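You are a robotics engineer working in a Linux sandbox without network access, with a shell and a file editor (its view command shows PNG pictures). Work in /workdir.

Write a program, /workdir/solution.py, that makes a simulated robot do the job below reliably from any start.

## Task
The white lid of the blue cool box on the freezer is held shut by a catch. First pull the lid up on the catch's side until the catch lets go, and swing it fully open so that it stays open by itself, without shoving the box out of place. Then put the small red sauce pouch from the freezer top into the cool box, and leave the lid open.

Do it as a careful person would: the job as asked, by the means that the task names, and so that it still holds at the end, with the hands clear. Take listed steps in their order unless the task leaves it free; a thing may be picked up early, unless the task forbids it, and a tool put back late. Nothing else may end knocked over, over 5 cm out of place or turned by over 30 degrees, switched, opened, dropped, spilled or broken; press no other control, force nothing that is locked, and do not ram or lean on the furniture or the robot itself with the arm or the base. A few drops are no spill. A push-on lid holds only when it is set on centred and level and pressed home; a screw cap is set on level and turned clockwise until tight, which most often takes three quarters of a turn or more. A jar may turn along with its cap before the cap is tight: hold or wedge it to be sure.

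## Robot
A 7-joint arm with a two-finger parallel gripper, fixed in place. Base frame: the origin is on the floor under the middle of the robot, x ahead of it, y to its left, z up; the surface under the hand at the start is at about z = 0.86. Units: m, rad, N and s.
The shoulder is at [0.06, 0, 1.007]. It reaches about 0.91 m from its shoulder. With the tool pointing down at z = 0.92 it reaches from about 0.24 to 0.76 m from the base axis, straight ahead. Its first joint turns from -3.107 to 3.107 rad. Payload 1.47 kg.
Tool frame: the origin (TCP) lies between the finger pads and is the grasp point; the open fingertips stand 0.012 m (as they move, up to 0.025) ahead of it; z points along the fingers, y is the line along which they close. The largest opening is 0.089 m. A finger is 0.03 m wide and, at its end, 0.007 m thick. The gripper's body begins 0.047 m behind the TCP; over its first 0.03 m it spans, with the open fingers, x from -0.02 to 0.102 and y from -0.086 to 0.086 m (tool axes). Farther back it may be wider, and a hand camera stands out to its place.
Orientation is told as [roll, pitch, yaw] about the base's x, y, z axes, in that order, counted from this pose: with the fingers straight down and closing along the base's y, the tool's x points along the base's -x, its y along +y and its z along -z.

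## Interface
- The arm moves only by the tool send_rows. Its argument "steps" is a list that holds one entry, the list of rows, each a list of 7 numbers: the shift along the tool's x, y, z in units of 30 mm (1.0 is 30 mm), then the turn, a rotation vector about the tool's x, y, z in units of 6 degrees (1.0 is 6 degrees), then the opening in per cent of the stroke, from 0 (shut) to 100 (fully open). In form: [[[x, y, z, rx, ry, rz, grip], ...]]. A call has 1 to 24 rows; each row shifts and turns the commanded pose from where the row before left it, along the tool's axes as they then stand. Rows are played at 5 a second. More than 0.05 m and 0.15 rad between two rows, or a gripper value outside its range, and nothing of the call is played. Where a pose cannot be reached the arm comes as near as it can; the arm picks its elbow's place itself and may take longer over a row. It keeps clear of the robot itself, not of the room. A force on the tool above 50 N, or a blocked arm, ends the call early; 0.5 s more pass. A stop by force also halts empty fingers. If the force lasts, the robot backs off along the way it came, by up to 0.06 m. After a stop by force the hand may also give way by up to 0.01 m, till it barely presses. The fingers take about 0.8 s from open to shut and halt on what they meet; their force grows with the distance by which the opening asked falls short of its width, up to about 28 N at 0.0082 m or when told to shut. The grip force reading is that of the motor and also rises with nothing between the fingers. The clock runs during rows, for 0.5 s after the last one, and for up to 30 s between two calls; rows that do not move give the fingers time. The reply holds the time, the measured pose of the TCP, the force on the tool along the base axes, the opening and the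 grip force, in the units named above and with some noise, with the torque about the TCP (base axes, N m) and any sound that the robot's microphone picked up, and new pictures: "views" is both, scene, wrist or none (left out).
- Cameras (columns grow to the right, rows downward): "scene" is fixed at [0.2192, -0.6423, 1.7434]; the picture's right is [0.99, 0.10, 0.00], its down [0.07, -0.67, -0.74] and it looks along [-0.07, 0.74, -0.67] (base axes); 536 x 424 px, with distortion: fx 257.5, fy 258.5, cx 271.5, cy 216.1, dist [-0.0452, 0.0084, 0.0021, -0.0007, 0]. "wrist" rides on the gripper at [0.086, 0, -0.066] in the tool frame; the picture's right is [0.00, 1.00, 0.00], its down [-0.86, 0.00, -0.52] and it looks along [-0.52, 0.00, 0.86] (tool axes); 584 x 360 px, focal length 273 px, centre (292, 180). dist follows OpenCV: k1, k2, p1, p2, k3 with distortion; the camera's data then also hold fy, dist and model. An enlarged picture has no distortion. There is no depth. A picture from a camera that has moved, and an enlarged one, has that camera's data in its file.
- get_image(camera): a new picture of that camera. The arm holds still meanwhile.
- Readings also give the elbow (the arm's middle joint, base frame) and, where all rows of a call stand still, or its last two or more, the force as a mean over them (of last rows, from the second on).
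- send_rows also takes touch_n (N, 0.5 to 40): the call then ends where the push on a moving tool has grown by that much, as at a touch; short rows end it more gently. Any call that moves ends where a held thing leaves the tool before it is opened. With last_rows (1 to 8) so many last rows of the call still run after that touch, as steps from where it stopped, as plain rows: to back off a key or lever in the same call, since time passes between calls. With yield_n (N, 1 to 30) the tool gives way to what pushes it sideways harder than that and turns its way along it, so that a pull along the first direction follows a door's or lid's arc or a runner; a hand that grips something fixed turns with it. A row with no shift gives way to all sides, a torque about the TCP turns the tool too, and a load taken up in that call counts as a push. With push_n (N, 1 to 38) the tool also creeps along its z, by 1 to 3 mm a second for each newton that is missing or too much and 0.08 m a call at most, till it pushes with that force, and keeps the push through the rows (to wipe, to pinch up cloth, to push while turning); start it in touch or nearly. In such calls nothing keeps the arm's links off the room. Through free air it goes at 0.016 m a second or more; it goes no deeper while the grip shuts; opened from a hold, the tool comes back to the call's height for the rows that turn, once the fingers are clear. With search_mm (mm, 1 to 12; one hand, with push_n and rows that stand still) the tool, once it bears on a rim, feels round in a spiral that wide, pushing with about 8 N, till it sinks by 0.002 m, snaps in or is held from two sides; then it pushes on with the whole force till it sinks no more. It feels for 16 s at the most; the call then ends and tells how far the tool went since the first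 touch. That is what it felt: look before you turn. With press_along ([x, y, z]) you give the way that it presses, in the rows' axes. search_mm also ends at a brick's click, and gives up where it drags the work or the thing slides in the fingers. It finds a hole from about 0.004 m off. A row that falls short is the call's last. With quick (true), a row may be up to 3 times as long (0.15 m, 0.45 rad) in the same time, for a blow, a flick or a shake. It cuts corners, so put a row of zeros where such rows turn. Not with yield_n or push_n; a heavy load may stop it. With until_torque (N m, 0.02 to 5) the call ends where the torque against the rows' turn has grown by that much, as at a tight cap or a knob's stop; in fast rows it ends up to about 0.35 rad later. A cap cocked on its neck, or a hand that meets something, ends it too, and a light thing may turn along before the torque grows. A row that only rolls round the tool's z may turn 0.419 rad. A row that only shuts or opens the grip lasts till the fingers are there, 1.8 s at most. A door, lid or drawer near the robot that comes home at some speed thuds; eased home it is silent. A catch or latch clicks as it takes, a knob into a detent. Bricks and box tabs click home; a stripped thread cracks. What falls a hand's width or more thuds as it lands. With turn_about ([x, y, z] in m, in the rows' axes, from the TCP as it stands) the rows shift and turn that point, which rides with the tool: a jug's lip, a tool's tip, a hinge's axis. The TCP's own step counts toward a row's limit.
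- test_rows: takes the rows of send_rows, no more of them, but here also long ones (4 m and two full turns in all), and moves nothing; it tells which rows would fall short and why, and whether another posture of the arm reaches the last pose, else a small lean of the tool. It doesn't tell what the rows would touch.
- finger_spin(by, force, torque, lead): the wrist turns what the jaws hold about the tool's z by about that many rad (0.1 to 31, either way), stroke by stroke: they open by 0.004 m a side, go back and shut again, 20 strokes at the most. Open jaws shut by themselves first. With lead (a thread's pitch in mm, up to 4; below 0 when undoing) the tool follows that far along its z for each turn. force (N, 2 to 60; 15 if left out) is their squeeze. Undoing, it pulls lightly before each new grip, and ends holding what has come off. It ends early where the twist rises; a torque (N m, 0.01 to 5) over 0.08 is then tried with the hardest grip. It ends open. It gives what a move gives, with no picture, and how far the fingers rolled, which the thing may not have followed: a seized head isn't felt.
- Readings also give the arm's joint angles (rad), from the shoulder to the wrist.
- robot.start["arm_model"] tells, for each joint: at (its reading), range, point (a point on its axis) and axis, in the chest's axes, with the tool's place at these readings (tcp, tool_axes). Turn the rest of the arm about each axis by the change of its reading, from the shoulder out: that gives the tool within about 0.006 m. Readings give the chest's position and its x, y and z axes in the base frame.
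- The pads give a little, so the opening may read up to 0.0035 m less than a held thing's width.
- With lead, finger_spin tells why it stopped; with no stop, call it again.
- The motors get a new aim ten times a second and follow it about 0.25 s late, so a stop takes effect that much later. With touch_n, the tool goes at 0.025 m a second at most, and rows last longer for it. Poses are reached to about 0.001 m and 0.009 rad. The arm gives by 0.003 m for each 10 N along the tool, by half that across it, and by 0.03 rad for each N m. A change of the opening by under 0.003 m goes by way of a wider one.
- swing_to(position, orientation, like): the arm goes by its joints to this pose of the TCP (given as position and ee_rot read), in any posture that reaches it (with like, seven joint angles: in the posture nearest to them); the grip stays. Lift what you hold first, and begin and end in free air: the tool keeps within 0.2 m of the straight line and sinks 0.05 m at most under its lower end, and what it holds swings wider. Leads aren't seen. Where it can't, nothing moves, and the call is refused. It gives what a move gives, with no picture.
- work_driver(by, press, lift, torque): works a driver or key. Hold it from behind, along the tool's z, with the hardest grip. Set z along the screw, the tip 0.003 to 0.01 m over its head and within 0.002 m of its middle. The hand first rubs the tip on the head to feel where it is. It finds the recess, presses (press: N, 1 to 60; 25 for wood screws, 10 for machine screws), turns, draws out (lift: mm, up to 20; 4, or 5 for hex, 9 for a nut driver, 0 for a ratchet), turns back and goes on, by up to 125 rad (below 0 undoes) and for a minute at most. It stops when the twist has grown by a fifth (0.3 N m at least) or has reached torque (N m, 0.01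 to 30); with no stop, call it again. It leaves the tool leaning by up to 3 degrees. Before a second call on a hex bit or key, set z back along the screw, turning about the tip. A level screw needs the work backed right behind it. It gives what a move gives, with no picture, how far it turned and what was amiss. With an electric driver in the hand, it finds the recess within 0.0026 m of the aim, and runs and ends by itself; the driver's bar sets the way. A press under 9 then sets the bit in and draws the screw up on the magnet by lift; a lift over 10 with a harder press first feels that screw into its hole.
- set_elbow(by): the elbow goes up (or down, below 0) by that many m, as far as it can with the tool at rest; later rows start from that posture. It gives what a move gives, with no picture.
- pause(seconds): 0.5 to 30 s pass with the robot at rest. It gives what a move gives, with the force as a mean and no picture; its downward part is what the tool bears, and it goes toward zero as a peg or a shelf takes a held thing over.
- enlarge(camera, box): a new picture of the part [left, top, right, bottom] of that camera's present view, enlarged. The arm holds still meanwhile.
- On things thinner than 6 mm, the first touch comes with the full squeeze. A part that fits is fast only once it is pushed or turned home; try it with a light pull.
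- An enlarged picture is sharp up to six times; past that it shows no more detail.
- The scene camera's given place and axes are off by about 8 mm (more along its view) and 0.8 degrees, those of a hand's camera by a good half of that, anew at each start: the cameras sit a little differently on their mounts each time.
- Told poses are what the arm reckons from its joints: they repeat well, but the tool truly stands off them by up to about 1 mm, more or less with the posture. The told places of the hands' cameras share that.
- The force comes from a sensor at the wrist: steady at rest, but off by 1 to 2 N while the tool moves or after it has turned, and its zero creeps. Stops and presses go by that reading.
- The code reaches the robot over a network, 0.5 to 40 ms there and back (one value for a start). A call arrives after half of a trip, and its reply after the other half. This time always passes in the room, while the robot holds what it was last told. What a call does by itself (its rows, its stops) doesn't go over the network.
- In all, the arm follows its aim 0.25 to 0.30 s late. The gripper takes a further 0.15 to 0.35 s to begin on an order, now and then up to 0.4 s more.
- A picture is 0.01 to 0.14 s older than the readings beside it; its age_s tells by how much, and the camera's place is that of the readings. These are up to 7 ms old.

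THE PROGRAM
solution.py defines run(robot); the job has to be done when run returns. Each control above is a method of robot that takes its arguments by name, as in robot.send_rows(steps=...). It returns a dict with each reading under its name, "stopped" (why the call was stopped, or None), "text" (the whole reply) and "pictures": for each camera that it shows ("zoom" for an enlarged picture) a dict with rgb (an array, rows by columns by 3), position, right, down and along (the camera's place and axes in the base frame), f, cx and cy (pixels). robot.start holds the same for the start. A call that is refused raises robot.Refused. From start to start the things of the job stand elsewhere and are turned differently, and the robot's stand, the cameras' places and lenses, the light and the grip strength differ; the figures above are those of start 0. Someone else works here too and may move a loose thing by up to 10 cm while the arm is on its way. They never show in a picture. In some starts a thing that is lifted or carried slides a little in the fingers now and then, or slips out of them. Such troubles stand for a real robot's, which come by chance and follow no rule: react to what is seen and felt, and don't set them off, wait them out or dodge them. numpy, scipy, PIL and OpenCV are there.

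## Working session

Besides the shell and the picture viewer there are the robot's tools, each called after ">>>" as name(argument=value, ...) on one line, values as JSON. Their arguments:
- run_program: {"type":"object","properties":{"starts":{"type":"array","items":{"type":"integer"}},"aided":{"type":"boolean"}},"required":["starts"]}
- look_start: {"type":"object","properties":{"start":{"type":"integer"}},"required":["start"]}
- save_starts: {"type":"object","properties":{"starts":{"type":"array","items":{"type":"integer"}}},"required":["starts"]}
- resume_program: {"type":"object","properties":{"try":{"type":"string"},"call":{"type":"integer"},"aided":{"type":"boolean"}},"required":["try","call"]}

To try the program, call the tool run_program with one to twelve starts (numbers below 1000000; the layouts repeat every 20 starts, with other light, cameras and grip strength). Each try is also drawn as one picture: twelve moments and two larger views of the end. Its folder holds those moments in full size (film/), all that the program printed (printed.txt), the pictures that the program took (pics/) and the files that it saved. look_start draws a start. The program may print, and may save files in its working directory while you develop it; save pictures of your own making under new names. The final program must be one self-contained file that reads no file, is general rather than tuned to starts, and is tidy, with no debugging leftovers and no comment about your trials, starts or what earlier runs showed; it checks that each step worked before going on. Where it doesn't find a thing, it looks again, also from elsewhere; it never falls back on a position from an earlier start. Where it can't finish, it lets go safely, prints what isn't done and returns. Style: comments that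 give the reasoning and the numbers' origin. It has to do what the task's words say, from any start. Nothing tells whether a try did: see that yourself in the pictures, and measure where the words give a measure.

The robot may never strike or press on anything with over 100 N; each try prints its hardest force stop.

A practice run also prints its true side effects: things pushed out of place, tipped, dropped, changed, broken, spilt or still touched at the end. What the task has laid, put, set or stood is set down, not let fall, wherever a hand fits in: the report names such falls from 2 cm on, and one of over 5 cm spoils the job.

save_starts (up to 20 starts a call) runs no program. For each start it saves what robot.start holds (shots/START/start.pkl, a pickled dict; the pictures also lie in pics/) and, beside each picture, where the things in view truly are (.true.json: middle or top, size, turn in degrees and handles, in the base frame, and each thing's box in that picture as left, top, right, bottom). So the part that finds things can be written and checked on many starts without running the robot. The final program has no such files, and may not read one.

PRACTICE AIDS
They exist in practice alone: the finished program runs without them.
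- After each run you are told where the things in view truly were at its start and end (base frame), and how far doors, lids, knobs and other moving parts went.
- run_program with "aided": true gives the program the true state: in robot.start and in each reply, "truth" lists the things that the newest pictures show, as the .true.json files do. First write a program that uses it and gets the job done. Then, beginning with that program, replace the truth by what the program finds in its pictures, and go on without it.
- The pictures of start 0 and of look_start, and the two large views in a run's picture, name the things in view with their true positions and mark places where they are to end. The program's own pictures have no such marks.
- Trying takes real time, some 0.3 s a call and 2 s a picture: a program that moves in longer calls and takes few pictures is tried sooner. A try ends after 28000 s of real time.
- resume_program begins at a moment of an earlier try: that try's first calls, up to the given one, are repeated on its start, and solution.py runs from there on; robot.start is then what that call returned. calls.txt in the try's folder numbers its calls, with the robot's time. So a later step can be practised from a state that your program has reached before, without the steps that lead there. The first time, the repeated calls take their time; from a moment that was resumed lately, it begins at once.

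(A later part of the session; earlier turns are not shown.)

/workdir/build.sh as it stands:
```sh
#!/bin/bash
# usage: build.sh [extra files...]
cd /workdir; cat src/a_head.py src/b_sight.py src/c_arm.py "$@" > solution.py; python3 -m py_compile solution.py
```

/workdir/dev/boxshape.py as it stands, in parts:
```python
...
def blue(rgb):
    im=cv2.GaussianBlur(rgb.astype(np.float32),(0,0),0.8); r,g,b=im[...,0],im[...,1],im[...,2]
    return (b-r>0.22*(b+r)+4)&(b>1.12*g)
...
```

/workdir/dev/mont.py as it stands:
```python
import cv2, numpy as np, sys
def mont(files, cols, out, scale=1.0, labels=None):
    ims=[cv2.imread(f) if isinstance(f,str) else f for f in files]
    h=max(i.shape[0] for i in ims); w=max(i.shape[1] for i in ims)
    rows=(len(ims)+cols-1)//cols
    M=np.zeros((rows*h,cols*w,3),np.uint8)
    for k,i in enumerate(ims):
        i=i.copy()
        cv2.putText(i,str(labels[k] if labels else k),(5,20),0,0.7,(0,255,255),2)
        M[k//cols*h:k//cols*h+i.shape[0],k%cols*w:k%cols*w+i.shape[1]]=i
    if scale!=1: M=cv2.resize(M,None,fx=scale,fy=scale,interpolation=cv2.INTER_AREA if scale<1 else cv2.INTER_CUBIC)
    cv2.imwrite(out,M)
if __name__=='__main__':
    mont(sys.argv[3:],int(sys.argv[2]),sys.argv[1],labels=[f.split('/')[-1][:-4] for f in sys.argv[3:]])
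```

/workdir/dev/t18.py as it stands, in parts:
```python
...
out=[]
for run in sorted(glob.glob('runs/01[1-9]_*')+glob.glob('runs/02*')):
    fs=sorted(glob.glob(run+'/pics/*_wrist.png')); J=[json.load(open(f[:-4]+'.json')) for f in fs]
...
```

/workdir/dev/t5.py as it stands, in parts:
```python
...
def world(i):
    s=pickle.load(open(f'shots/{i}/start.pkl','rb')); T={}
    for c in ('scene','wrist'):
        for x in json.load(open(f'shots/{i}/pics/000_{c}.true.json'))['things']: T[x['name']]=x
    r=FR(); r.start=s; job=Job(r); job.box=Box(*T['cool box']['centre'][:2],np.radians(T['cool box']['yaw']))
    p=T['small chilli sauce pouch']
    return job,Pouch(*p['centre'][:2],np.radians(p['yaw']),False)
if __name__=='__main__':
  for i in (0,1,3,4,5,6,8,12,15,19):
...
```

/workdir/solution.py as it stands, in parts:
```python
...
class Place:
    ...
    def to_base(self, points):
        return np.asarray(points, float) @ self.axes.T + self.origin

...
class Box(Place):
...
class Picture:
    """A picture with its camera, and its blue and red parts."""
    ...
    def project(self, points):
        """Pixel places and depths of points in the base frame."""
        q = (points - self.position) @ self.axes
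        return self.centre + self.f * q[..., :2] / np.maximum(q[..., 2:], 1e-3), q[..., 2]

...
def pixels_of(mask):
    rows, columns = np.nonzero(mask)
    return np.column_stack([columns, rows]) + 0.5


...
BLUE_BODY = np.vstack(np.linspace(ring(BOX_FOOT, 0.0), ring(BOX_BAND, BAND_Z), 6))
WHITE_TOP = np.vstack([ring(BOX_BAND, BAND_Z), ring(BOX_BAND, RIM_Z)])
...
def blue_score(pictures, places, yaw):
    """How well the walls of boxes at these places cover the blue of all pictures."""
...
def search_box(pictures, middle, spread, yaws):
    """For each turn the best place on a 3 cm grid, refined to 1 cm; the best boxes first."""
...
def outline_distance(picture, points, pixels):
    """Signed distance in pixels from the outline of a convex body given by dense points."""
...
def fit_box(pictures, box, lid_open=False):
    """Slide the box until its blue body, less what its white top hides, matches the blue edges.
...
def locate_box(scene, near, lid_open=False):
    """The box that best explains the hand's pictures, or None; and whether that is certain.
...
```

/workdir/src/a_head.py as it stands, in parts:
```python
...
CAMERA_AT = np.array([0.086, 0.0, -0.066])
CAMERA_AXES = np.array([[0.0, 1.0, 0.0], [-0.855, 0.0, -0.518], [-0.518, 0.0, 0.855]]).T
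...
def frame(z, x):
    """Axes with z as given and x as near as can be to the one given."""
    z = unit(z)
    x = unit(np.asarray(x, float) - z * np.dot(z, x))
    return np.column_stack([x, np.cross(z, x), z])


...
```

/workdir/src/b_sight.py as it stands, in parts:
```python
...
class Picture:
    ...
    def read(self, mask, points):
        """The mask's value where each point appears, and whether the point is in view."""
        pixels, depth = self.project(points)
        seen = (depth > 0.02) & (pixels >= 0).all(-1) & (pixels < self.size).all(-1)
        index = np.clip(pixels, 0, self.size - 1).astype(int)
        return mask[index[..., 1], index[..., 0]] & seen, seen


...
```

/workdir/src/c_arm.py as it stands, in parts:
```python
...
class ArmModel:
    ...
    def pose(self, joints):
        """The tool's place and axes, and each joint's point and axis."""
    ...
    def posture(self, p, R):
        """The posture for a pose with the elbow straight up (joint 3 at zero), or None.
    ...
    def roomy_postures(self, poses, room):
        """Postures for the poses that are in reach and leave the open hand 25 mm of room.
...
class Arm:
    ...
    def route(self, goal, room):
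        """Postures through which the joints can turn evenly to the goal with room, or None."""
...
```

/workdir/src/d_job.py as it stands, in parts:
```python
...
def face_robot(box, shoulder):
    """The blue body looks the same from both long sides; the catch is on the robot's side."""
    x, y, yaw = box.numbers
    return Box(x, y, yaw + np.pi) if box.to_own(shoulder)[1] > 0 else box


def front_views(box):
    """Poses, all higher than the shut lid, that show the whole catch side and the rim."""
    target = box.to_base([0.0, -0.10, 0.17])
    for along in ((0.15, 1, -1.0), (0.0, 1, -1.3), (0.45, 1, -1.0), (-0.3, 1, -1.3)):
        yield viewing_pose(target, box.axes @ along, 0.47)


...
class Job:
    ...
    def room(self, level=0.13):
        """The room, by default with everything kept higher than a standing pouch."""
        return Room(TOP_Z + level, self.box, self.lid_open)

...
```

```bash
cd /workdir && python dev/sum.py 025; for s in 120 139; do echo == $s; awk '/find_pouch/{f=1} f{print} /lift_pouch/{f=0}' runs/025_start$s/log.txt | cut -c1-200; done
```

```text
025_start113 touch lift find take raise set put pouch=T | 
025_start120 touch lift find take raise set put pouch=T | 
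025_start133 touch lift find take raise set put pouch=T | 
025_start136 touch lift find take raise set put pouch=T | 
025_start137 touch lift find take raise set put pouch=T | 
025_start139 touch lift find take raise! find take raise set put pouch=T | #53 STOP stopped in row 5: the held thing left the tool; the commande
== 120
>> find_pouch (0.1s) True
 #45 swing t76.5 p[0.542 0.033 1.195] F[1.1, -0.4, 0.7] gap 0.0889 q[-0.1, 0.2, -0.0, 1.1, 0.3, 1.9, -0.4]
 #46 swing t77.8 p[0.534 0.053 1.118] F[1.3, -0.7, 0.5] gap 0.0889 q[-0.0, 0.1, -0.0, 1.5, 0.3, 1.6, -0.4]
 #47 send_ t79.7 p[0.534 0.053 1.117] F[1.0, -0.8, 0.4] gap 0.0502 q[-0.0, 0.1, -0.0, 1.5, 0.3, 1.6, -0.4]
 #48 pause F[0.9, -0.76, 0.4]
 #49 pic wrist
>> fit_pouch (0.1s) [0.52  0.089] 19.0 miss [[-4, 2], [-4, -1]]
 #50 send_ t81.7 p[0.534 0.053 1.117] F[0.8, -0.6, 0.6] gap 0.0502 q[-0.0, 0.1, -0.0, 1.5, 0.3, 1.6, -0.4]
 #51 send_ t86.5 p[0.523 0.08  1.014] F[0.3, -0.1, -0.2] gap 0.0502 q[0.0, 0.0, 0.0, 1.9, 0.3, 1.3, -0.4]
 #52 pause F[0.25, -0.11, 0.04]
 #53 pic wrist
>> fit_pouch (0.1s) [0.52  0.089] 19.2 miss [[-4, 2], [-4, -1], [-5, -2]]
 #54 send_ t88.5 p[0.523 0.079 1.014] F[0.2, -0.1, -0.1] gap 0.0502 q[0.0, 0.0, 0.0, 1.9, 0.3, 1.3, -0.4]
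 #55 send_ t91.9 p[0.519 0.089 0.943] F[-0.1, 0.2, 0.0] gap 0.0502 q[0.0, 0.1, 0.0, 2.0, 0.3, 1.1, -0.4]
 #56 send_ t93.8 p[0.52  0.089 0.943] F[0.0, -0.2, -0.1] gap 0.0061 q[0.0, 0.1, 0.0, 2.0, 0.3, 1.1, -0.4]
>> take_pouch (0.4s) True
 #57 send_ t95.4 p[0.522 0.018 1.04 ] F[-0.2, 0.1, -2.0] gap 0.0057 q[-0.1, 0.0, -0.0, 1.8, 0.3, 1.4, -0.5]
>> carry (0.0s) True
>> lift_pouch (0.0s) True
== 139
>> find_pouch (0.1s) True
 #40 swing t63.0 p[0.369 0.254 1.199] F[-0.5, -1.6, -1.5] gap 0.0889 q[0.7, -0.3, 0.0, 1.8, 0.0, 1.5, 0.6]
 #41 swing t64.3 p[0.342 0.23  1.201] F[-0.2, -1.4, -1.1] gap 0.0889 q[0.6, -0.4, 0.0, 1.8, 0.1, 1.6, 1.2]
 #42 swing t65.4 p[0.348 0.24  1.121] F[-0.1, -1.5, -1.8] gap 0.0889 q[0.7, -0.4, -0.0, 2.1, 0.1, 1.4, 1.2]
 #43 send_ t67.3 p[0.348 0.24  1.121] F[-0.3, -1.7, -1.6] gap 0.0500 q[0.7, -0.4, -0.0, 2.1, 0.1, 1.4, 1.2]
 #44 pause F[-0.3, -1.55, -1.66]
 #45 pic wrist
>> fit_pouch (0.1s) [0.362 0.257] -38.5 miss [[-4, 1], [-4, -1]]
 #46 send_ t69.4 p[0.348 0.239 1.121] F[-0.2, -1.4, -1.8] gap 0.0500 q[0.6, -0.5, 0.0, 2.1, 0.1, 1.4, 1.3]
 #47 send_ t74.3 p[0.358 0.253 1.014] F[0.0, 0.0, 0.1] gap 0.0500 q[0.6, -0.4, 0.1, 2.3, 0.1, 1.1, 1.3]
 #48 pause F[0.05, -0.08, 0.12]
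 #49 pic wrist
>> fit_pouch (0.1s) [0.362 0.257] 139.8 miss [[-4, 1], [-4, -1], [-4, -1]]
 #50 send_ t76.2 p[0.358 0.253 1.014] F[-0.2, 0.0, 0.2] gap 0.0500 q[0.6, -0.4, 0.1, 2.3, 0.1, 1.1, 1.3]
 #51 send_ t79.5 p[0.362 0.256 0.943] F[0.0, 0.0, -0.3] gap 0.0500 q[0.6, -0.3, 0.1, 2.5, 0.1, 0.8, 1.3]
 #52 send_ t81.5 p[0.362 0.257 0.943] F[0.3, 0.1, -0.1] gap 0.0068 q[0.6, -0.3, 0.1, 2.5, 0.1, 0.8, 1.3]
>> take_pouch (0.4s) True
 #53 send_ t83.4 p[0.402 0.213 1.04 ] F[0.0, 0.1, -0.2] gap 0.0000 q[0.6, -0.4, -0.0, 2.2, 0.0, 1.1, 1.2] STOP stopped in row 5: the held thing left the tool; the commande
>> carry (0.0s) False
 #54 send_ t84.1 p[0.402 0.213 1.04 ] F[-0.1, 0.1, -0.2] gap 0.0000 q[0.6, -0.4, -0.0, 2.2, 0.0, 1.1, 1.2]
>> lift_pouch (0.0s) False
>> find_pouch (0.1s) True
 #69 swing t103.0 p[0.374 0.251 1.199] F[0.0, -0.1, 0.2] gap 0.0889 q[0.6, -0.3, 0.0, 1.8, 0.0, 1.5, 0.6]
 #70 swing t104.4 p[0.346 0.226 1.2  ] F[-0.1, 0.1, -0.1] gap 0.0889 q[0.6, -0.4, 0.0, 1.8, 0.1, 1.6, 1.2]
 #71 swing t105.4 p[0.352 0.235 1.121] F[0.2, 0.3, 0.2] gap 0.0889 q[0.6, -0.4, 0.0, 2.1, 0.1, 1.4, 1.2]
 #72 send_ t107.3 p[0.352 0.235 1.121] F[0.3, 0.1, 0.1] gap 0.0500 q[0.6, -0.4, 0.0, 2.1, 0.1, 1.4, 1.2]
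 #73 pause F[0.23, 0.2, 0.14]
 #74 pic wrist
>> fit_pouch (0.1s) [0.366 0.254] -34.8 miss [[-7, 1], [-4, -1]]
 #75 send_ t109.2 p[0.352 0.235 1.121] F[0.3, -0.1, -0.1] gap 0.0500 q[0.6, -0.4, 0.0, 2.1, 0.1, 1.4, 1.2]
 #76 send_ t114.1 p[0.362 0.25  1.015] F[0.1, 0.1, 0.0] gap 0.0500 q[0.6, -0.4, 0.1, 2.3, 0.1, 1.1, 1.2]
 #77 pause F[0.03, 0.03, 0.03]
 #78 pic wrist
>> fit_pouch (0.1s) [0.366 0.253] -35.0 miss [[-7, 1], [-4, -1], [-4, 1]]
 #79 send_ t116.0 p[0.363 0.25  1.015] F[0.1, 0.0, 0.0] gap 0.0500 q[0.6, -0.4, 0.1, 2.3, 0.1, 1.1, 1.2]
 #80 send_ t119.4 p[0.366 0.253 0.943] F[0.0, 0.0, -0.1] gap 0.0500 q[0.6, -0.3, 0.1, 2.5, 0.1, 0.9, 1.2]
 #81 send_ t121.8 p[0.366 0.253 0.943] F[0.2, -0.2, 0.1] gap 0.0068 q[0.6, -0.3, 0.1, 2.5, 0.1, 0.9, 1.2]
>> take_pouch (0.5s) True
 #82 send_ t123.3 p[0.402 0.214 1.039] F[-0.2, 0.1, -1.4] gap 0.0068 q[0.6, -0.4, -0.0, 2.2, 0.0, 1.2, 1.1]
>> carry (0.0s) True
>> lift_pouch (0.0s) True
```

```bash
cd /workdir && ./build.sh src/d_job.py && python -c "import solution" && awk 'length>100' solution.py | wc -l; python -m pyflakes solution.py 2>&1 | head
```

```text
0
python3.13: No module named pyflakes
```

>>> run_program(starts=[140,141,142,143,144,145,146,147,148,149,150,151])

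```text
start 140: the program ran to its end; ended at 220 s after 147 calls; force stops 0; side effects: none; picture: runs/026_start140/film.png
truly, at the start (base frame, m): cool box lid middle [0.506, 0.277, 1.187], turned to -0.0 degrees (shut 0.0, open 105.0); small chilli sauce pouch middle [0.522, 0.095, 0.92], turned -163.0 degrees; cool box middle [0.508, 0.278, 1.005], turned 0.0 degrees
truly, at the end (base frame, m): cool box lid middle [0.505, 0.475, 1.268], turned to 105.0 degrees (shut 0.0, open 105.0); cool box middle [0.508, 0.277, 1.005], turned 0.0 degrees
truly, parts that move: cool box lid turns from 0 (shut) to 105 (open) degrees: -0 at the start, -0 to 105 on the way, 105 at the end; cool box handle turns from -96 (shut) to 96 (open) degrees: -96 at the start, -96 to -96 on the way, -96 at the end; left freezer lid turns from 0 (shut) to 56 (open) degrees: -0 at the start, -0 to -0 on the way, -0 at the end; left chest thermostat dial turns from 0 (shut) to 180 (open) degrees: 90 at the start, 90 to 90 on the way, 90 at the end

start 141: the program ran to its end; ended at 144 s after 87 calls; force stops 0; side effects: none; picture: runs/026_start141/film.png
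truly, at the start (base frame, m): cool box lid middle [0.518, -0.127, 1.187], turned to -0.0 degrees (shut 0.0, open 105.0); small chilli sauce pouch middle [0.239, -0.514, 0.92], turned -45.0 degrees; cool box middle [0.52, -0.127, 1.005], turned -45.0 degrees; cool box handle middle [0.613, -0.029, 1.085], turned to -96.0 degrees (shut -96.0, open 96.0)
truly, at the end (base frame, m): cool box lid middle [0.658, 0.014, 1.268], turned to 105.0 degrees (shut 0.0, open 105.0); small chilli sauce pouch middle [0.498, -0.116, 0.947]; cool box middle [0.519, -0.128, 1.005], turned -45.0 degrees
truly, parts that move: cool box lid turns from 0 (shut) to 105 (open) degrees: -0 at the start, -0 to 105 on the way, 105 at the end; cool box handle turns from -96 (shut) to 96 (open) degrees: -96 at the start, -96 to -96 on the way, -96 at the end; left carton flap turns from 0 (shut) to 190 (open) degrees: 234.1 at the start, 234.1 to 234.1 on the way, 234.1 at the end; left freezer lid turns from 0 (shut) to 56 (open) degrees: -0 at the start, -0 to -0 on the way, -0 at the end

start 142: the program ran to its end; ended at 39 s after 24 calls; force stops 0; side effects: none; picture: runs/026_start142/film.png
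truly, at the start (base frame, m): cool box lid middle [0.518, -0.127, 1.187], turned to -0.0 degrees (shut 0.0, open 105.0); small chilli sauce pouch middle [0.3, -0.424, 0.92], turned 171.0 degrees; cool box middle [0.52, -0.127, 1.005], turned -45.0 degrees; cool box handle middle [0.613, -0.029, 1.085], turned to -96.0 degrees (shut -96.0, open 96.0)
truly, at the end (base frame, m): cool box lid middle [0.518, -0.127, 1.187], turned to -0.0 degrees (shut 0.0, open 105.0); small chilli sauce pouch middle [0.3, -0.424, 0.92], turned 171.0 degrees; cool box middle [0.52, -0.127, 1.005], turned -45.0 degrees
truly, parts that move: cool box lid turns from 0 (shut) to 105 (open) degrees: -0 at the start, -0 to -0 on the way, -0 at the end; cool box handle turns from -96 (shut) to 96 (open) degrees: -96 at the start, -96 to -96 on the way, -96 at the end
Not done: opening the lid, putting the pouch in the box, the last check of the lid (the arm cannot get in front of the box)

start 143: the program ran to its end; ended at 122 s after 78 calls; force stops 0; side effects: none; picture: runs/026_start143/film.png
truly, at the start (base frame, m): cool box lid middle [0.456, 0.277, 1.187], turned to -0.0 degrees (shut 0.0, open 105.0); small chilli sauce pouch middle [0.477, -0.276, 0.92], turned -83.0 degrees; cool box middle [0.458, 0.278, 1.005], turned 0.0 degrees; cool box handle middle [0.454, 0.413, 1.085], turned to -96.0 degrees (shut -96.0, open 96.0)
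truly, at the end (base frame, m): cool box lid middle [0.455, 0.475, 1.268], turned to 105.0 degrees (shut 0.0, open 105.0); small chilli sauce pouch middle [0.448, 0.308, 0.947]; cool box middle [0.458, 0.277, 1.005], turned 0.0 degrees
truly, parts that move: cool box lid turns from 0 (shut) to 105 (open) degrees: -0 at the start, -0 to 105 on the way, 105 at the end; cool box handle turns from -96 (shut) to 96 (open) degrees: -96 at the start, -96 to -96 on the way, -96 at the end; left carton flap turns from 0 (shut) to 190 (open) degrees: 234.1 at the start, 234.1 to 234.1 on the way, 234.1 at the end; front carton flap turns from 0 (shut) to 190 (open) degrees: 255.9 at the start, 255.9 to 255.9 on the way, 255.9 at the end

start 144: the program ran to its end; ended at 126 s after 77 calls; force stops 0; side effects: none; picture: runs/026_start144/film.png
truly, at the start (base frame, m): cool box lid middle [0.589, -0.127, 1.187], turned to -0.0 degrees (shut 0.0, open 105.0); small chilli sauce pouch middle [0.338, -0.432, 0.92], turned 49.0 degrees; cool box middle [0.59, -0.127, 1.005], turned -45.0 degrees; cool box handle middle [0.684, -0.029, 1.085], turned to -96.0 degrees (shut -96.0, open 96.0)
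truly, at the end (base frame, m): cool box lid middle [0.729, 0.014, 1.268], turned to 105.0 degrees (shut 0.0, open 105.0); small chilli sauce pouch middle [0.593, -0.106, 0.947]; cool box middle [0.59, -0.128, 1.005], turned -45.0 degrees
truly, parts that move: cool box lid turns from 0 (shut) to 105 (open) degrees: -0 at the start, -0 to 105 on the way, 105 at the end; cool box handle turns from -96 (shut) to 96 (open) degrees: -96 at the start, -96 to -96 on the way, -96 at the end; left carton flap turns from 0 (shut) to 190 (open) degrees: 234.1 at the start, 234.1 to 234.1 on the way, 234.1 at the end; left freezer lid turns from 0 (shut) to 56 (open) degrees: -0 at the start, -0 to -0 on the way, -0 at the end

start 145: the program ran to its end; ended at 175 s after 111 calls; force stops 0; side effects: none; picture: runs/026_start145/film.png
truly, at the start (base frame, m): cool box lid middle [0.456, 0.427, 1.187], turned to -0.0 degrees (shut 0.0, open 105.0); small chilli sauce pouch middle [0.511, 0.252, 0.92], turned 4.0 degrees; cool box middle [0.458, 0.428, 1.005], turned 0.0 degrees
truly, at the end (base frame, m): cool box lid middle [0.455, 0.625, 1.268], turned to 105.0 degrees (shut 0.0, open 105.0); cool box middle [0.458, 0.427, 1.005], turned 0.0 degrees
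truly, parts that move: cool box lid turns from 0 (shut) to 105 (open) degrees: -0 at the start, -0 to 105 on the way, 105 at the end; cool box handle turns from -96 (shut) to 96 (open) degrees: -96 at the start, -96 to -96 on the way, -96 at the end; left freezer lid turns from 0 (shut) to 56 (open) degrees: -0 at the start, -0 to -0 on the way, -0 at the end; left chest thermostat dial turns from 0 (shut) to 180 (open) degrees: 90 at the start, 90 to 90 on the way, 90 at the end

start 146: the program ran to its end; ended at 129 s after 82 calls; force stops 0; side effects: none; picture: runs/026_start146/film.png
truly, at the start (base frame, m): cool box lid middle [0.553, -0.162, 1.187], turned to -0.0 degrees (shut 0.0, open 105.0); small chilli sauce pouch middle [0.128, -0.397, 0.92], turned 24.0 degrees; cool box middle [0.555, -0.163, 1.005], turned -45.0 degrees; cool box handle middle [0.649, -0.064, 1.085], turned to -96.0 degrees (shut -96.0, open 96.0)
truly, at the end (base frame, m): cool box lid middle [0.693, -0.021, 1.268], turned to 105.0 degrees (shut 0.0, open 105.0); small chilli sauce pouch middle [0.576, -0.155, 0.947]; cool box middle [0.555, -0.163, 1.005], turned -45.0 degrees
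truly, parts that move: cool box lid turns from 0 (shut) to 105 (open) degrees: -0 at the start, -0 to 105 on the way, 105 at the end; cool box handle turns from -96 (shut) to 96 (open) degrees: -96 at the start, -96 to -96 on the way, -96 at the end; left chest thermostat dial turns from 0 (shut) to 180 (open) degrees: 90 at the start, 90 to 90 on the way, 90 at the end

start 147: the program ran to its end; ended at 144 s after 85 calls; force stops 0; side effects: none; picture: runs/026_start147/film.png
truly, at the start (base frame, m): cool box lid middle [0.553, -0.162, 1.187], turned to -0.0 degrees (shut 0.0, open 105.0); small chilli sauce pouch middle [0.402, -0.353, 0.92], turned 101.0 degrees; cool box middle [0.555, -0.163, 1.005], turned -45.0 degrees; cool box handle middle [0.649, -0.064, 1.085], turned to -96.0 degrees (shut -96.0, open 96.0)
truly, at the end (base frame, m): cool box lid middle [0.693, -0.021, 1.268], turned to 105.0 degrees (shut 0.0, open 105.0); cool box middle [0.555, -0.163, 1.005], turned -45.0 degrees
truly, parts that move: cool box lid turns from 0 (shut) to 105 (open) degrees: -0 at the start, -0 to 105 on the way, 105 at the end; cool box handle turns from -96 (shut) to 96 (open) degrees: -96 at the start, -96 to -96 on the way, -96 at the end; left freezer lid turns from 0 (shut) to 56 (open) degrees: -0 at the start, -0 to -0 on the way, -0 at the end

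start 148: the program ran to its end; ended at 129 s after 81 calls; force stops 0; side effects: none; picture: runs/026_start148/film.png
truly, at the start (base frame, m): cool box lid middle [0.456, 0.227, 1.187], turned to -0.0 degrees (shut 0.0, open 105.0); small chilli sauce pouch middle [0.485, -0.157, 0.92], turned 33.0 degrees; cool box middle [0.458, 0.228, 1.005], turned 0.0 degrees; cool box handle middle [0.454, 0.363, 1.085], turned to -96.0 degrees (shut -96.0, open 96.0)
truly, at the end (base frame, m): cool box lid middle [0.455, 0.425, 1.268], turned to 105.0 degrees (shut 0.0, open 105.0); small chilli sauce pouch middle [0.441, 0.224, 0.947]; cool box middle [0.458, 0.227, 1.005], turned 0.0 degrees
truly, parts that move: cool box lid turns from 0 (shut) to 105 (open) degrees: -0 at the start, -0 to 105 on the way, 105 at the end; cool box handle turns from -96 (shut) to 96 (open) degrees: -96 at the start, -96 to -96 on the way, -96 at the end; left carton flap turns from 0 (shut) to 190 (open) degrees: 234.1 at the start, 234.1 to 234.1 on the way, 234.1 at the end; left freezer lid turns from 0 (shut) to 56 (open) degrees: -0 at the start, -0 to -0 on the way, -0 at the end

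start 149: the program ran to its end; ended at 119 s after 75 calls; force stops 0; side effects: none; picture: runs/026_start149/film.png
truly, at the start (base frame, m): cool box lid middle [0.506, 0.277, 1.187], turned to -0.0 degrees (shut 0.0, open 105.0); small chilli sauce pouch middle [0.575, -0.002, 0.92], turned 67.0 degrees; cool box middle [0.508, 0.278, 1.005], turned 0.0 degrees
truly, at the end (base frame, m): cool box lid middle [0.505, 0.475, 1.268], turned to 105.0 degrees (shut 0.0, open 105.0); small chilli sauce pouch middle [0.509, 0.257, 0.947]; cool box middle [0.508, 0.277, 1.005], turned 0.0 degrees
truly, parts that move: cool box lid turns from 0 (shut) to 105 (open) degrees: -0 at the start, -0 to 105 on the way, 105 at the end; cool box handle turns from -96 (shut) to 96 (open) degrees: -96 at the start, -96 to -96 on the way, -96 at the end; left freezer lid turns from 0 (shut) to 56 (open) degrees: -0 at the start, -0 to -0 on the way, -0 at the end

start 150: the program ran to its end; ended at 121 s after 76 calls; force stops 0; side effects: none; picture: runs/026_start150/film.png
truly, at the start (base frame, m): cool box lid middle [0.456, 0.277, 1.187], turned to -0.0 degrees (shut 0.0, open 105.0); small chilli sauce pouch middle [0.474, -0.259, 0.92], turned -60.0 degrees; cool box middle [0.458, 0.278, 1.005], turned 0.0 degrees
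truly, at the end (base frame, m): cool box lid middle [0.455, 0.475, 1.268], turned to 105.0 degrees (shut 0.0, open 105.0); small chilli sauce pouch middle [0.43, 0.282, 0.947]; cool box middle [0.458, 0.277, 1.005], turned 0.0 degrees
truly, parts that move: cool box lid turns from 0 (shut) to 105 (open) degrees: -0 at the start, -0 to 105 on the way, 105 at the end; cool box handle turns from -96 (shut) to 96 (open) degrees: -96 at the start, -96 to -96 on the way, -96 at the end; left carton flap turns from 0 (shut) to 190 (open) degrees: 234.1 at the start, 234.1 to 234.1 on the way, 234.1 at the end; front carton flap turns from 0 (shut) to 190 (open) degrees: 255.9 at the start, 255.9 to 255.9 on the way, 255.9 at the end; left chest thermostat dial turns from 0 (shut) to 180 (open) degrees: 90 at the start, 90 to 90 on the way, 90 at the end

start 151: the program ran to its end; ended at 120 s after 74 calls; force stops 0; side effects: none; picture: runs/026_start151/film.png
truly, at the start (base frame, m): cool box lid middle [0.506, 0.277, 1.187], turned to -0.0 degrees (shut 0.0, open 105.0); small chilli sauce pouch middle [0.378, -0.218, 0.92], turned 174.0 degrees; cool box middle [0.508, 0.278, 1.005], turned 0.0 degrees
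truly, at the end (base frame, m): cool box lid middle [0.505, 0.475, 1.268], turned to 105.0 degrees (shut 0.0, open 105.0); small chilli sauce pouch middle [0.493, 0.283, 0.947]; cool box middle [0.508, 0.277, 1.005], turned 0.0 degrees
truly, parts that move: cool box lid turns from 0 (shut) to 105 (open) degrees: -0 at the start, -0 to 105 on the way, 105 at the end; cool box handle turns from -96 (shut) to 96 (open) degrees: -96 at the start, -96 to -96 on the way, -96 at the end; left chest thermostat dial turns from 0 (shut) to 180 (open) degrees: 90 at the start, 90 to 90 on the way, 90 at the end
```

View /workdir/runs/026_start142/film.png

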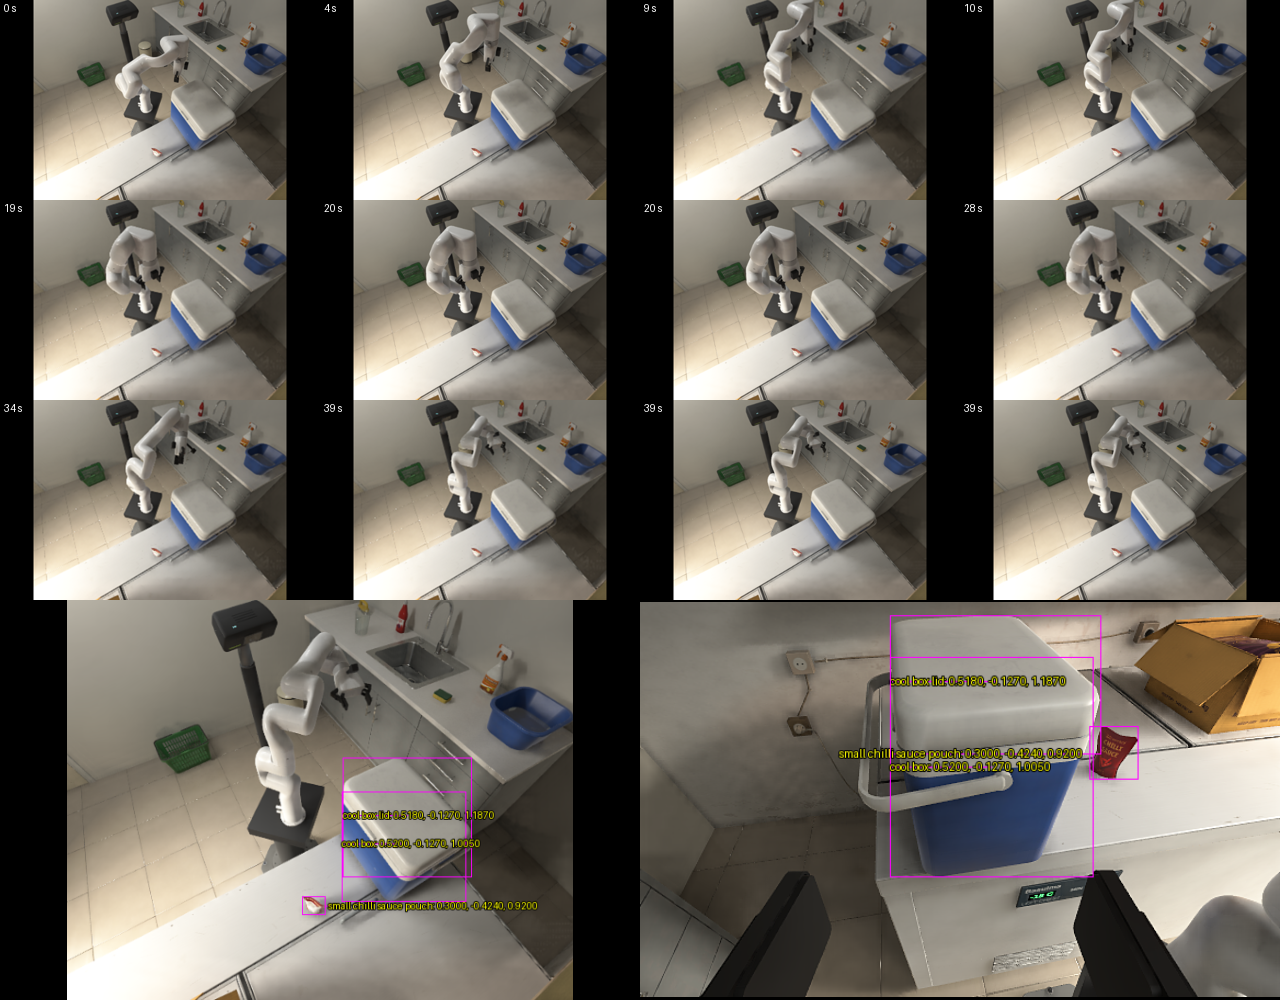

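```bash
cd /workdir && cat runs/026_start142/calls.txt | tr '\n' ';'; ls runs/026_start142/pics; cat dev/last.sh
```

```text
1 1.6 s send_rows;2 2.5 s send_rows;3 3.5 s pause;4 3.5 s get_image;5 3.6 s get_image;6 9.4 s send_rows;7 10.4 s pause;8 10.4 s get_image;9 10.4 s get_image;10 19.0 s send_rows;11 20.1 s pause;12 20.1 s get_image;13 20.1 s get_image;14 28.2 s send_rows;15 29.6 s swing_to;16 31.1 s swing_to;17 32.5 s swing_to;18 34.0 s swing_to;19 35.4 s swing_to;20 36.9 s swing_to;21 38.3 s swing_to;22 39.3 s pause;23 39.3 s get_image;24 39.4 s get_image;000_scene.json
000_scene.png
000_wrist.json
000_wrist.png
004_wrist.json
004_wrist.png
005_scene.json
005_scene.png
009_wrist.json
009_wrist.png
010_scene.json
010_scene.png
014_wrist.json
014_wrist.png
015_scene.json
015_scene.png
028_wrist.json
028_wrist.png
029_scene.json
029_scene.png
#!/bin/bash
# last.sh cols scale files...
c=$1; s=$2; shift 2; cd /workdir; python3 dev/mont.py dev/m.png $c "$@"; python3 -c "
import cv2;i=cv2.imread('dev/m.png');cv2.imwrite('dev/m.png',cv2.resize(i,None,fx=$s,fy=$s,interpolation=cv2.INTER_AREA))"
```

```bash
cd /workdir && cat > dev/t22.py <<'EOF'
import sys,json,glob,numpy as np,cv2
sys.path.insert(0,'/workdir')
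from solution import *
np.set_printoptions(precision=3,suppress=True,linewidth=200)
def load(f):
    d=json.load(open(f[:-4]+'.json')); d['rgb']=cv2.imread(f)[...,::-1]; return Picture(d)
run='runs/026_start142/pics/'
W=[run+'%03d_wrist.png'%n for n in (0,4,9,14,28)]; Sc=[run+'%03d_scene.png'%n for n in (5,10,15,29)]
true=Box(.52,-.127,np.radians(-45))
tiles=[]
for f in W+Sc[:1]:
    P=load(f); im=cv2.resize(cv2.imread(f),(584,360)) if 'scene' in f else cv2.imread(f)
    if 'wrist' in f:
        e=P.blue&~ndimage.binary_erosion(P.blue); im[e&~P.hidden]=(0,255,255); im[e&P.hidden]=(0,0,255)
        px,_=P.project(true.to_base(BLUE_BODY)); cv2.polylines(im,[cv2.convexHull(px.astype(np.int32))],True,(0,255,0),1)
        print(f,P.blue.sum(),'share at truth',fit_box([P],true)[1],fit_box([P],true)[0].numbers)
    tiles.append(im)
cv2.imwrite('dev/m.png',np.vstack([np.hstack(tiles[:2]),np.hstack(tiles[2:4]),np.hstack(tiles[4:])]))
for k in range(3):
    near=[load(f) for f in W[:k+2]]; near=[p for p in near if p.blue.sum()>4000]; scene=load(Sc[k])
    guesses=[]
    for box in search_box([scene,*near],(0.35,0.0),0.75,np.radians(np.arange(0,180,10))):
        if all(abs(np.sin(box.numbers[2]-o.numbers[2]))>0.6 for o in guesses): guesses.append(box)
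    print(k,len(near))
    for g in guesses:
        b,s=fit_box(near,g); print('   ',g.numbers,b.numbers,round(s,2))
print(locate_box(load(Sc[3]),[load(W[4])])[0].numbers)
EOF
python dev/t22.py
```

```text
runs/026_start142/pics/000_wrist.png 15506 share at truth 0.6582278481012658 [ 0.518 -0.133 -0.783]
runs/026_start142/pics/004_wrist.png 9124 share at truth 0.6829268292682927 [ 0.516 -0.134 -0.791]
runs/026_start142/pics/009_wrist.png 17010 share at truth 0.7281553398058253 [ 0.523 -0.136 -0.778]
runs/026_start142/pics/014_wrist.png 11277 share at truth 0.8190954773869347 [ 0.515 -0.128 -0.788]
runs/026_start142/pics/028_wrist.png 10058 share at truth 0.6416184971098265 [ 0.523 -0.122 -0.76 ]
0 2
    [ 0.52  -0.15   2.443] [ 0.517 -0.134  2.353] 0.66
    [ 0.51  -0.06   0.873] [ 0.516 -0.052  0.795] 0.52
    [ 0.56 -0.08  0.  ] [ 0.552 -0.055  0.35 ] 0.2
    [ 0.51  -0.13   1.571] [ 0.517 -0.134  2.353] 0.66
1 3
    [ 0.52  -0.14   2.443] [ 0.518 -0.135  2.349] 0.46
    [ 0.51  -0.06   0.873] [ 0.518 -0.053  0.781] 0.33
    [ 0.56 -0.08  0.  ] [ 0.545 -0.096 -0.157] 0.19
    [ 0.51  -0.13   1.571] [ 0.504 -0.132  1.659] 0.16
2 4
    [ 0.52  -0.14   2.443] [ 0.519 -0.133  2.361] 0.35
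    [ 0.51  -0.06   0.873] [ 0.519 -0.056  0.758] 0.38
    [ 0.56 -0.08  0.  ] [ 0.545 -0.095 -0.078] 0.12
    [ 0.51  -0.13   1.571] [ 0.519 -0.133  2.361] 0.35
[ 0.524 -0.118  2.427]
```

View /workdir/dev/m.png

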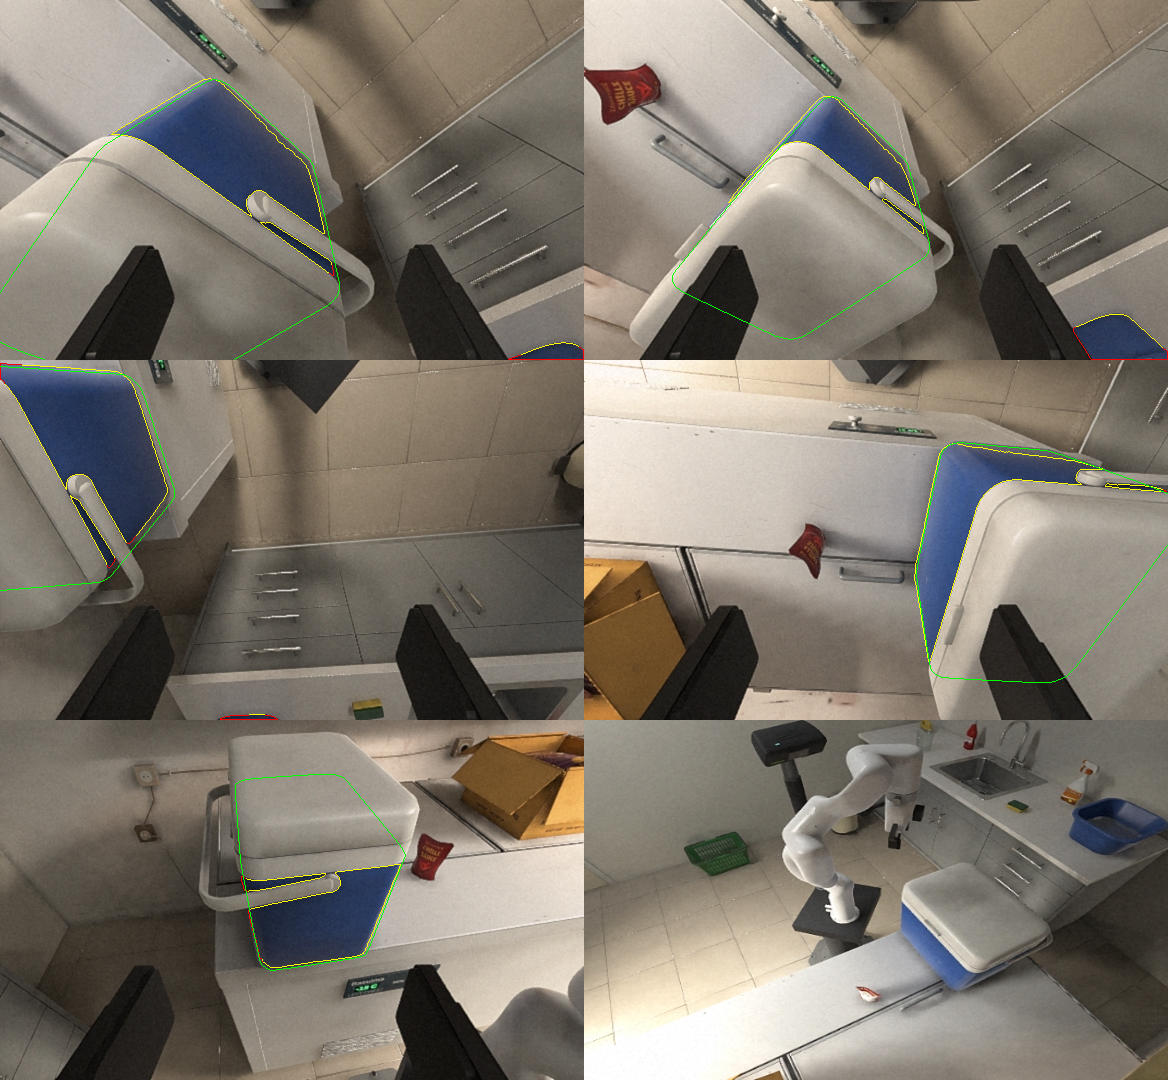

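```bash
cd /workdir && cat dev/t5.py | head -30; ls shots | wc -l; cat > dev/t23.py <<'EOF'
# hypotheses of all saved surveys, with their edge misses, also under extra mounting error
import sys,json,glob,pickle,numpy as np,cv2
sys.path.insert(0,'/workdir')
from solution import *
from multiprocessing import Pool
cv2.setNumThreads(1)
def load(f):
    d=json.load(open(f[:-4]+'.json')); d['rgb']=cv2.imread(f)[...,::-1]; return Picture(d)
def truth(i):
    for f in glob.glob('shots/%d/**/*.true.json'%i,recursive=True):
        J=json.load(open(f)); J=J if isinstance(J,list) else J.get('things',J)
        for t in J:
            if t['name']=='cool box': return Box(*t['centre'][:2],np.radians(t['yaw']))
def edge_misses(P,b):
    e=P.blue&~ndimage.binary_erosion(P.blue)&~P.hidden; px=pixels_of(e); px=px[::len(px)//250+1]
    return np.maximum(outline_distance(P,b.to_base(BLUE_BODY),px),-outline_distance(P,b.to_base(WHITE_TOP),px))
def one(a):
    run,stress=a; n=int(run.split('start')[1]); T=truth(n%20); rng=np.random.default_rng(n+1000*stress)
    Sc=[f for f in sorted(glob.glob(run+'/pics/*_scene.png'))[1:] if int(f[-13:-10])<18]
    W=[run+'/pics/000_wrist.png']+[f[:-13]+'%03d_wrist.png'%(int(f[-13:-10])-1) for f in Sc]
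    try: W=[load(f) for f in W]
    except FileNotFoundError: return []
    if stress:
        dp,dr=rng.normal(0,.003,3),Rotation.from_rotvec(rng.normal(0,np.radians(.3),3)).as_matrix()
        for P in W: P.position=P.position+P.axes@dp; P.axes=P.axes@dr
    out=[]
    for k,f in enumerate(Sc):
        near=[p for p in W[:k+2] if p.blue.sum()>4000]; scene=load(f)
        if not near: continue
        guesses=[]
        for box in search_box([scene,*near],(0.35,0.0),0.75,np.radians(np.arange(0,180,10))):
            if all(abs(np.sin(box.numbers[2]-o.numbers[2]))>0.6 for o in guesses): guesses.append(box)
        H=[]
        for g in guesses:
            b,s=fit_box(near,g)
            H.append((b.numbers,[edge_misses(P,b) for P in near],blue_score([scene,*near],b.numbers[None,:2],b.numbers[2])[0],blue_score([scene],b.numbers[None,:2],b.numbers[2])[0]))
        out.append((run,stress,k,T.numbers,H))
    return out
if __name__=='__main__':
    runs={}
    for r in sorted(glob.glob('runs/007*')+glob.glob('runs/01*')+glob.glob('runs/02*')):
        if len(glob.glob(r+'/pics/*_scene.png'))>1: runs[r.split('start')[1]]=r
    jobs=[(r,s) for r in runs.values() for s in (0,1)]
    R=sum(Pool(2).map(one,jobs),[]); pickle.dump(R,open('dev/surveys.pkl','wb')); print(len(runs),len(R))
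EOF
time OMP_NUM_THREADS=1 OPENBLAS_NUM_THREADS=1 python dev/t23.py
```

```text
import sys,pickle,json,time; sys.path.insert(0,'dev')
exec(''.join(open('src/'+f).read() for f in ('a_head.py','b_sight.py','c_arm.py','d_job.py')))
np.set_printoptions(precision=2,suppress=True,linewidth=160)
class FR:
    class Refused(Exception): pass
def world(i):
    s=pickle.load(open(f'shots/{i}/start.pkl','rb')); T={}
    for c in ('scene','wrist'):
        for x in json.load(open(f'shots/{i}/pics/000_{c}.true.json'))['things']: T[x['name']]=x
    r=FR(); r.start=s; job=Job(r); job.box=Box(*T['cool box']['centre'][:2],np.radians(T['cool box']['yaw']))
    p=T['small chilli sauce pouch']
    return job,Pouch(*p['centre'][:2],np.radians(p['yaw']),False)
if __name__=='__main__':
  for i in (0,1,3,4,5,6,8,12,15,19):
    job,_=world(i); a=job.arm; M=a.model; b=job.box
    q=a.joints
    for p,R in steps_through(a.p,a.R,[(np.array([*a.p[:2],1.333]),a.R),(np.array([.27,0,1.343]),TOOL_DOWN)],.02,.1): q=M.solve(q,p,R)
    a.joints=q; out=[i,q]
    for k,(p,R) in enumerate(front_views(b)):
        g=M.posture(p,R)
        if g is not None:
            r=a.route(g,job.room()); out+=[k,g,r and len(r)]
            if r: a.joints=g; break
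    g=M.posture(b.to_base([0,-.128-.145,.275]),poking_axes(b)); r=a.route(g,job.room()); out+=[g,r and len(r)]
    print(*out)
20
Still running in the background as job /tmp/bash_jobs.1000/427523b6c437 (pid 7782).
```

```bash
cd /workdir && cat > dev/t24.py <<'EOF'
exec(open('dev/t5.py').read().split("if __name__")[0])
job,_=world(2); a=job.arm; M=a.model
j=json.load(open('runs/026_start142/pics/028_wrist.json'))
R=np.column_stack([j['right'],j['down'],j['along']])@CAMERA_AXES.T; R=frame(R[:,2],R[:,0]); p=np.array(j['position'])-R@CAMERA_AT
q=M.posture(p,R); print(p,q); a.joints=q; a.p,a.R=p,R
job.box=face_robot(Box(.524,-.118,2.427),M.shoulder); print(job.box.numbers)
for g in M.roomy_postures(front_views(job.box),job.room()):
    r=a.route(g,job.room()); print(g,M.pose(g)[0],r and len(r))
print(M.limits)
EOF
python dev/t24.py
```

```text
[0.28 0.25 1.26] [ 1.49  0.02  0.    1.64 -1.13  2.39  1.96]
[ 0.52 -0.12  5.57]
[-1.67  0.3   0.    1.3   1.21  2.34 -1.85] [ 0.24 -0.38  1.26] None
[-1.53  0.55  0.    0.77  1.3   2.41 -1.6 ] [ 0.29 -0.39  1.3 ] None
[-1.89 -0.1   0.    1.83  1.18  2.25 -1.95] [ 0.19 -0.32  1.25] None
[[-3.05  3.05]
 [-2.02  2.06]
 [-3.05  3.05]
 [-0.05  3.16]
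 [-3.05  3.05]
 [-1.66  3.11]
 [-3.05  3.05]]
```

```bash
cd /workdir && tail -5 /tmp/bash_jobs.1000/427523b6c437/stdout /tmp/bash_jobs.1000/427523b6c437/stderr | cut -c1-200; cat > dev/t25.py <<'EOF'
import pickle,numpy as np
np.set_printoptions(precision=2,suppress=True,linewidth=200)
R=pickle.load(open('dev/surveys.pkl','rb'))
def right(n,T): return abs(np.sin(n[2]-T[2]))<.1 and np.linalg.norm(n[:2]-T[:2])<.025
rules={
 'min4':lambda h:min(np.mean(abs(m)<4) if len(m)>30 else 0 for m in h[1]),
 'min7':lambda h:min(np.mean(abs(m)<7) if len(m)>30 else 0 for m in h[1]),
 'min10':lambda h:min(np.mean(abs(m)<10) if len(m)>30 else 0 for m in h[1]),
 'mean4':lambda h:np.mean([np.mean(abs(m)<4) for m in h[1]]),
 'mean7':lambda h:np.mean([np.mean(abs(m)<7) for m in h[1]]),
 'mean10':lambda h:np.mean([np.mean(abs(m)<10) for m in h[1]]),
 'soft':lambda h:np.mean([np.mean(1/(1+(m/6)**2)) for m in h[1]]),
 'blue':lambda h:h[2],'scene':lambda h:h[3],
 'mean7+scene':lambda h:np.mean([np.mean(abs(m)<7) for m in h[1]])+h[3],
 'mean7+blue':lambda h:np.mean([np.mean(abs(m)<7) for m in h[1]])+h[2],
}
print(len(R),'no right hypothesis:',[(r[0],r[1],r[2]) for r in R if not any(right(h[0],r[3]) for h in r[4])])
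for name,f in rules.items():
    D=[];A=[]
    for run,st,k,T,H in R:
        good=[f(h) for h in H if right(h[0],T)]; bad=[f(h) for h in H if abs(np.sin(h[0][2]-T[2]))>.3]
        if good and bad: D.append((max(good)-max(bad),run[5:],st,k)); A.append(max(good))
    D.sort(); d=np.array([x[0] for x in D])
    print(name,np.percentile(d,[0,1,2,5,10,25,50]),'abs',np.percentile(A,[0,5,50]),[x[1:] for x in D[:3]])
EOF
python dev/t25.py
```

```text
252 no right hypothesis: []
min4 [-0.23 -0.07  0.02  0.04  0.07  0.11  0.17] abs [0.17 0.4  0.72] [('022_start101', 0, 1), ('022_start101', 1, 1), ('026_start142', 1, 2)]
min7 [-0.04 -0.02 -0.    0.07  0.07  0.1   0.14] abs [0.53 0.65 0.79] [('022_start101', 1, 2), ('012_start41', 0, 0), ('012_start41', 1, 0)]
min10 [-0.03 -0.01  0.03  0.05  0.07  0.08  0.13] abs [0.67 0.75 0.84] [('022_start101', 1, 2), ('011_start25', 0, 0), ('011_start25', 1, 0)]
mean4 [-0.    0.05  0.06  0.08  0.09  0.13  0.17] abs [0.49 0.59 0.77] [('026_start145', 1, 0), ('011_start25', 0, 0), ('011_start25', 1, 0)]
mean7 [0.01 0.01 0.05 0.07 0.08 0.1  0.14] abs [0.7  0.74 0.87] [('012_start41', 0, 0), ('012_start41', 1, 0), ('011_start25', 0, 0)]
mean10 [0.   0.04 0.05 0.06 0.07 0.08 0.12] abs [0.77 0.79 0.91] [('011_start25', 0, 0), ('011_start25', 1, 0), ('022_start101', 0, 0)]
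soft [-0.    0.04  0.06  0.06  0.07  0.1   0.13] abs [0.63 0.67 0.8 ] [('011_start25', 0, 0), ('011_start25', 1, 0), ('026_start145', 1, 0)]
blue [-0.26 -0.14 -0.09 -0.02  0.04  0.24  0.38] abs [0.68 1.02 1.97] [('022_start108', 1, 0), ('022_start108', 0, 0), ('026_start143', 1, 0)]
scene [-0.23 -0.19 -0.17 -0.13 -0.08  0.07  0.12] abs [-0.28 -0.13  0.27] [('022_start108', 1, 0), ('022_start108', 0, 0), ('026_start149', 0, 0)]
mean7+scene [-0.12 -0.06 -0.01  0.05  0.13  0.19  0.25] abs [0.7  0.81 1.11] [('022_start108', 1, 0), ('022_start108', 0, 0), ('026_start143', 1, 0)]
mean7+blue [-0.15 -0.02  0.1   0.18  0.26  0.41  0.54] abs [1.61 1.77 2.87] [('022_start108', 1, 0), ('026_start143', 1, 0), ('022_start108', 0, 0)]tail: option used in invalid context -- 5
```

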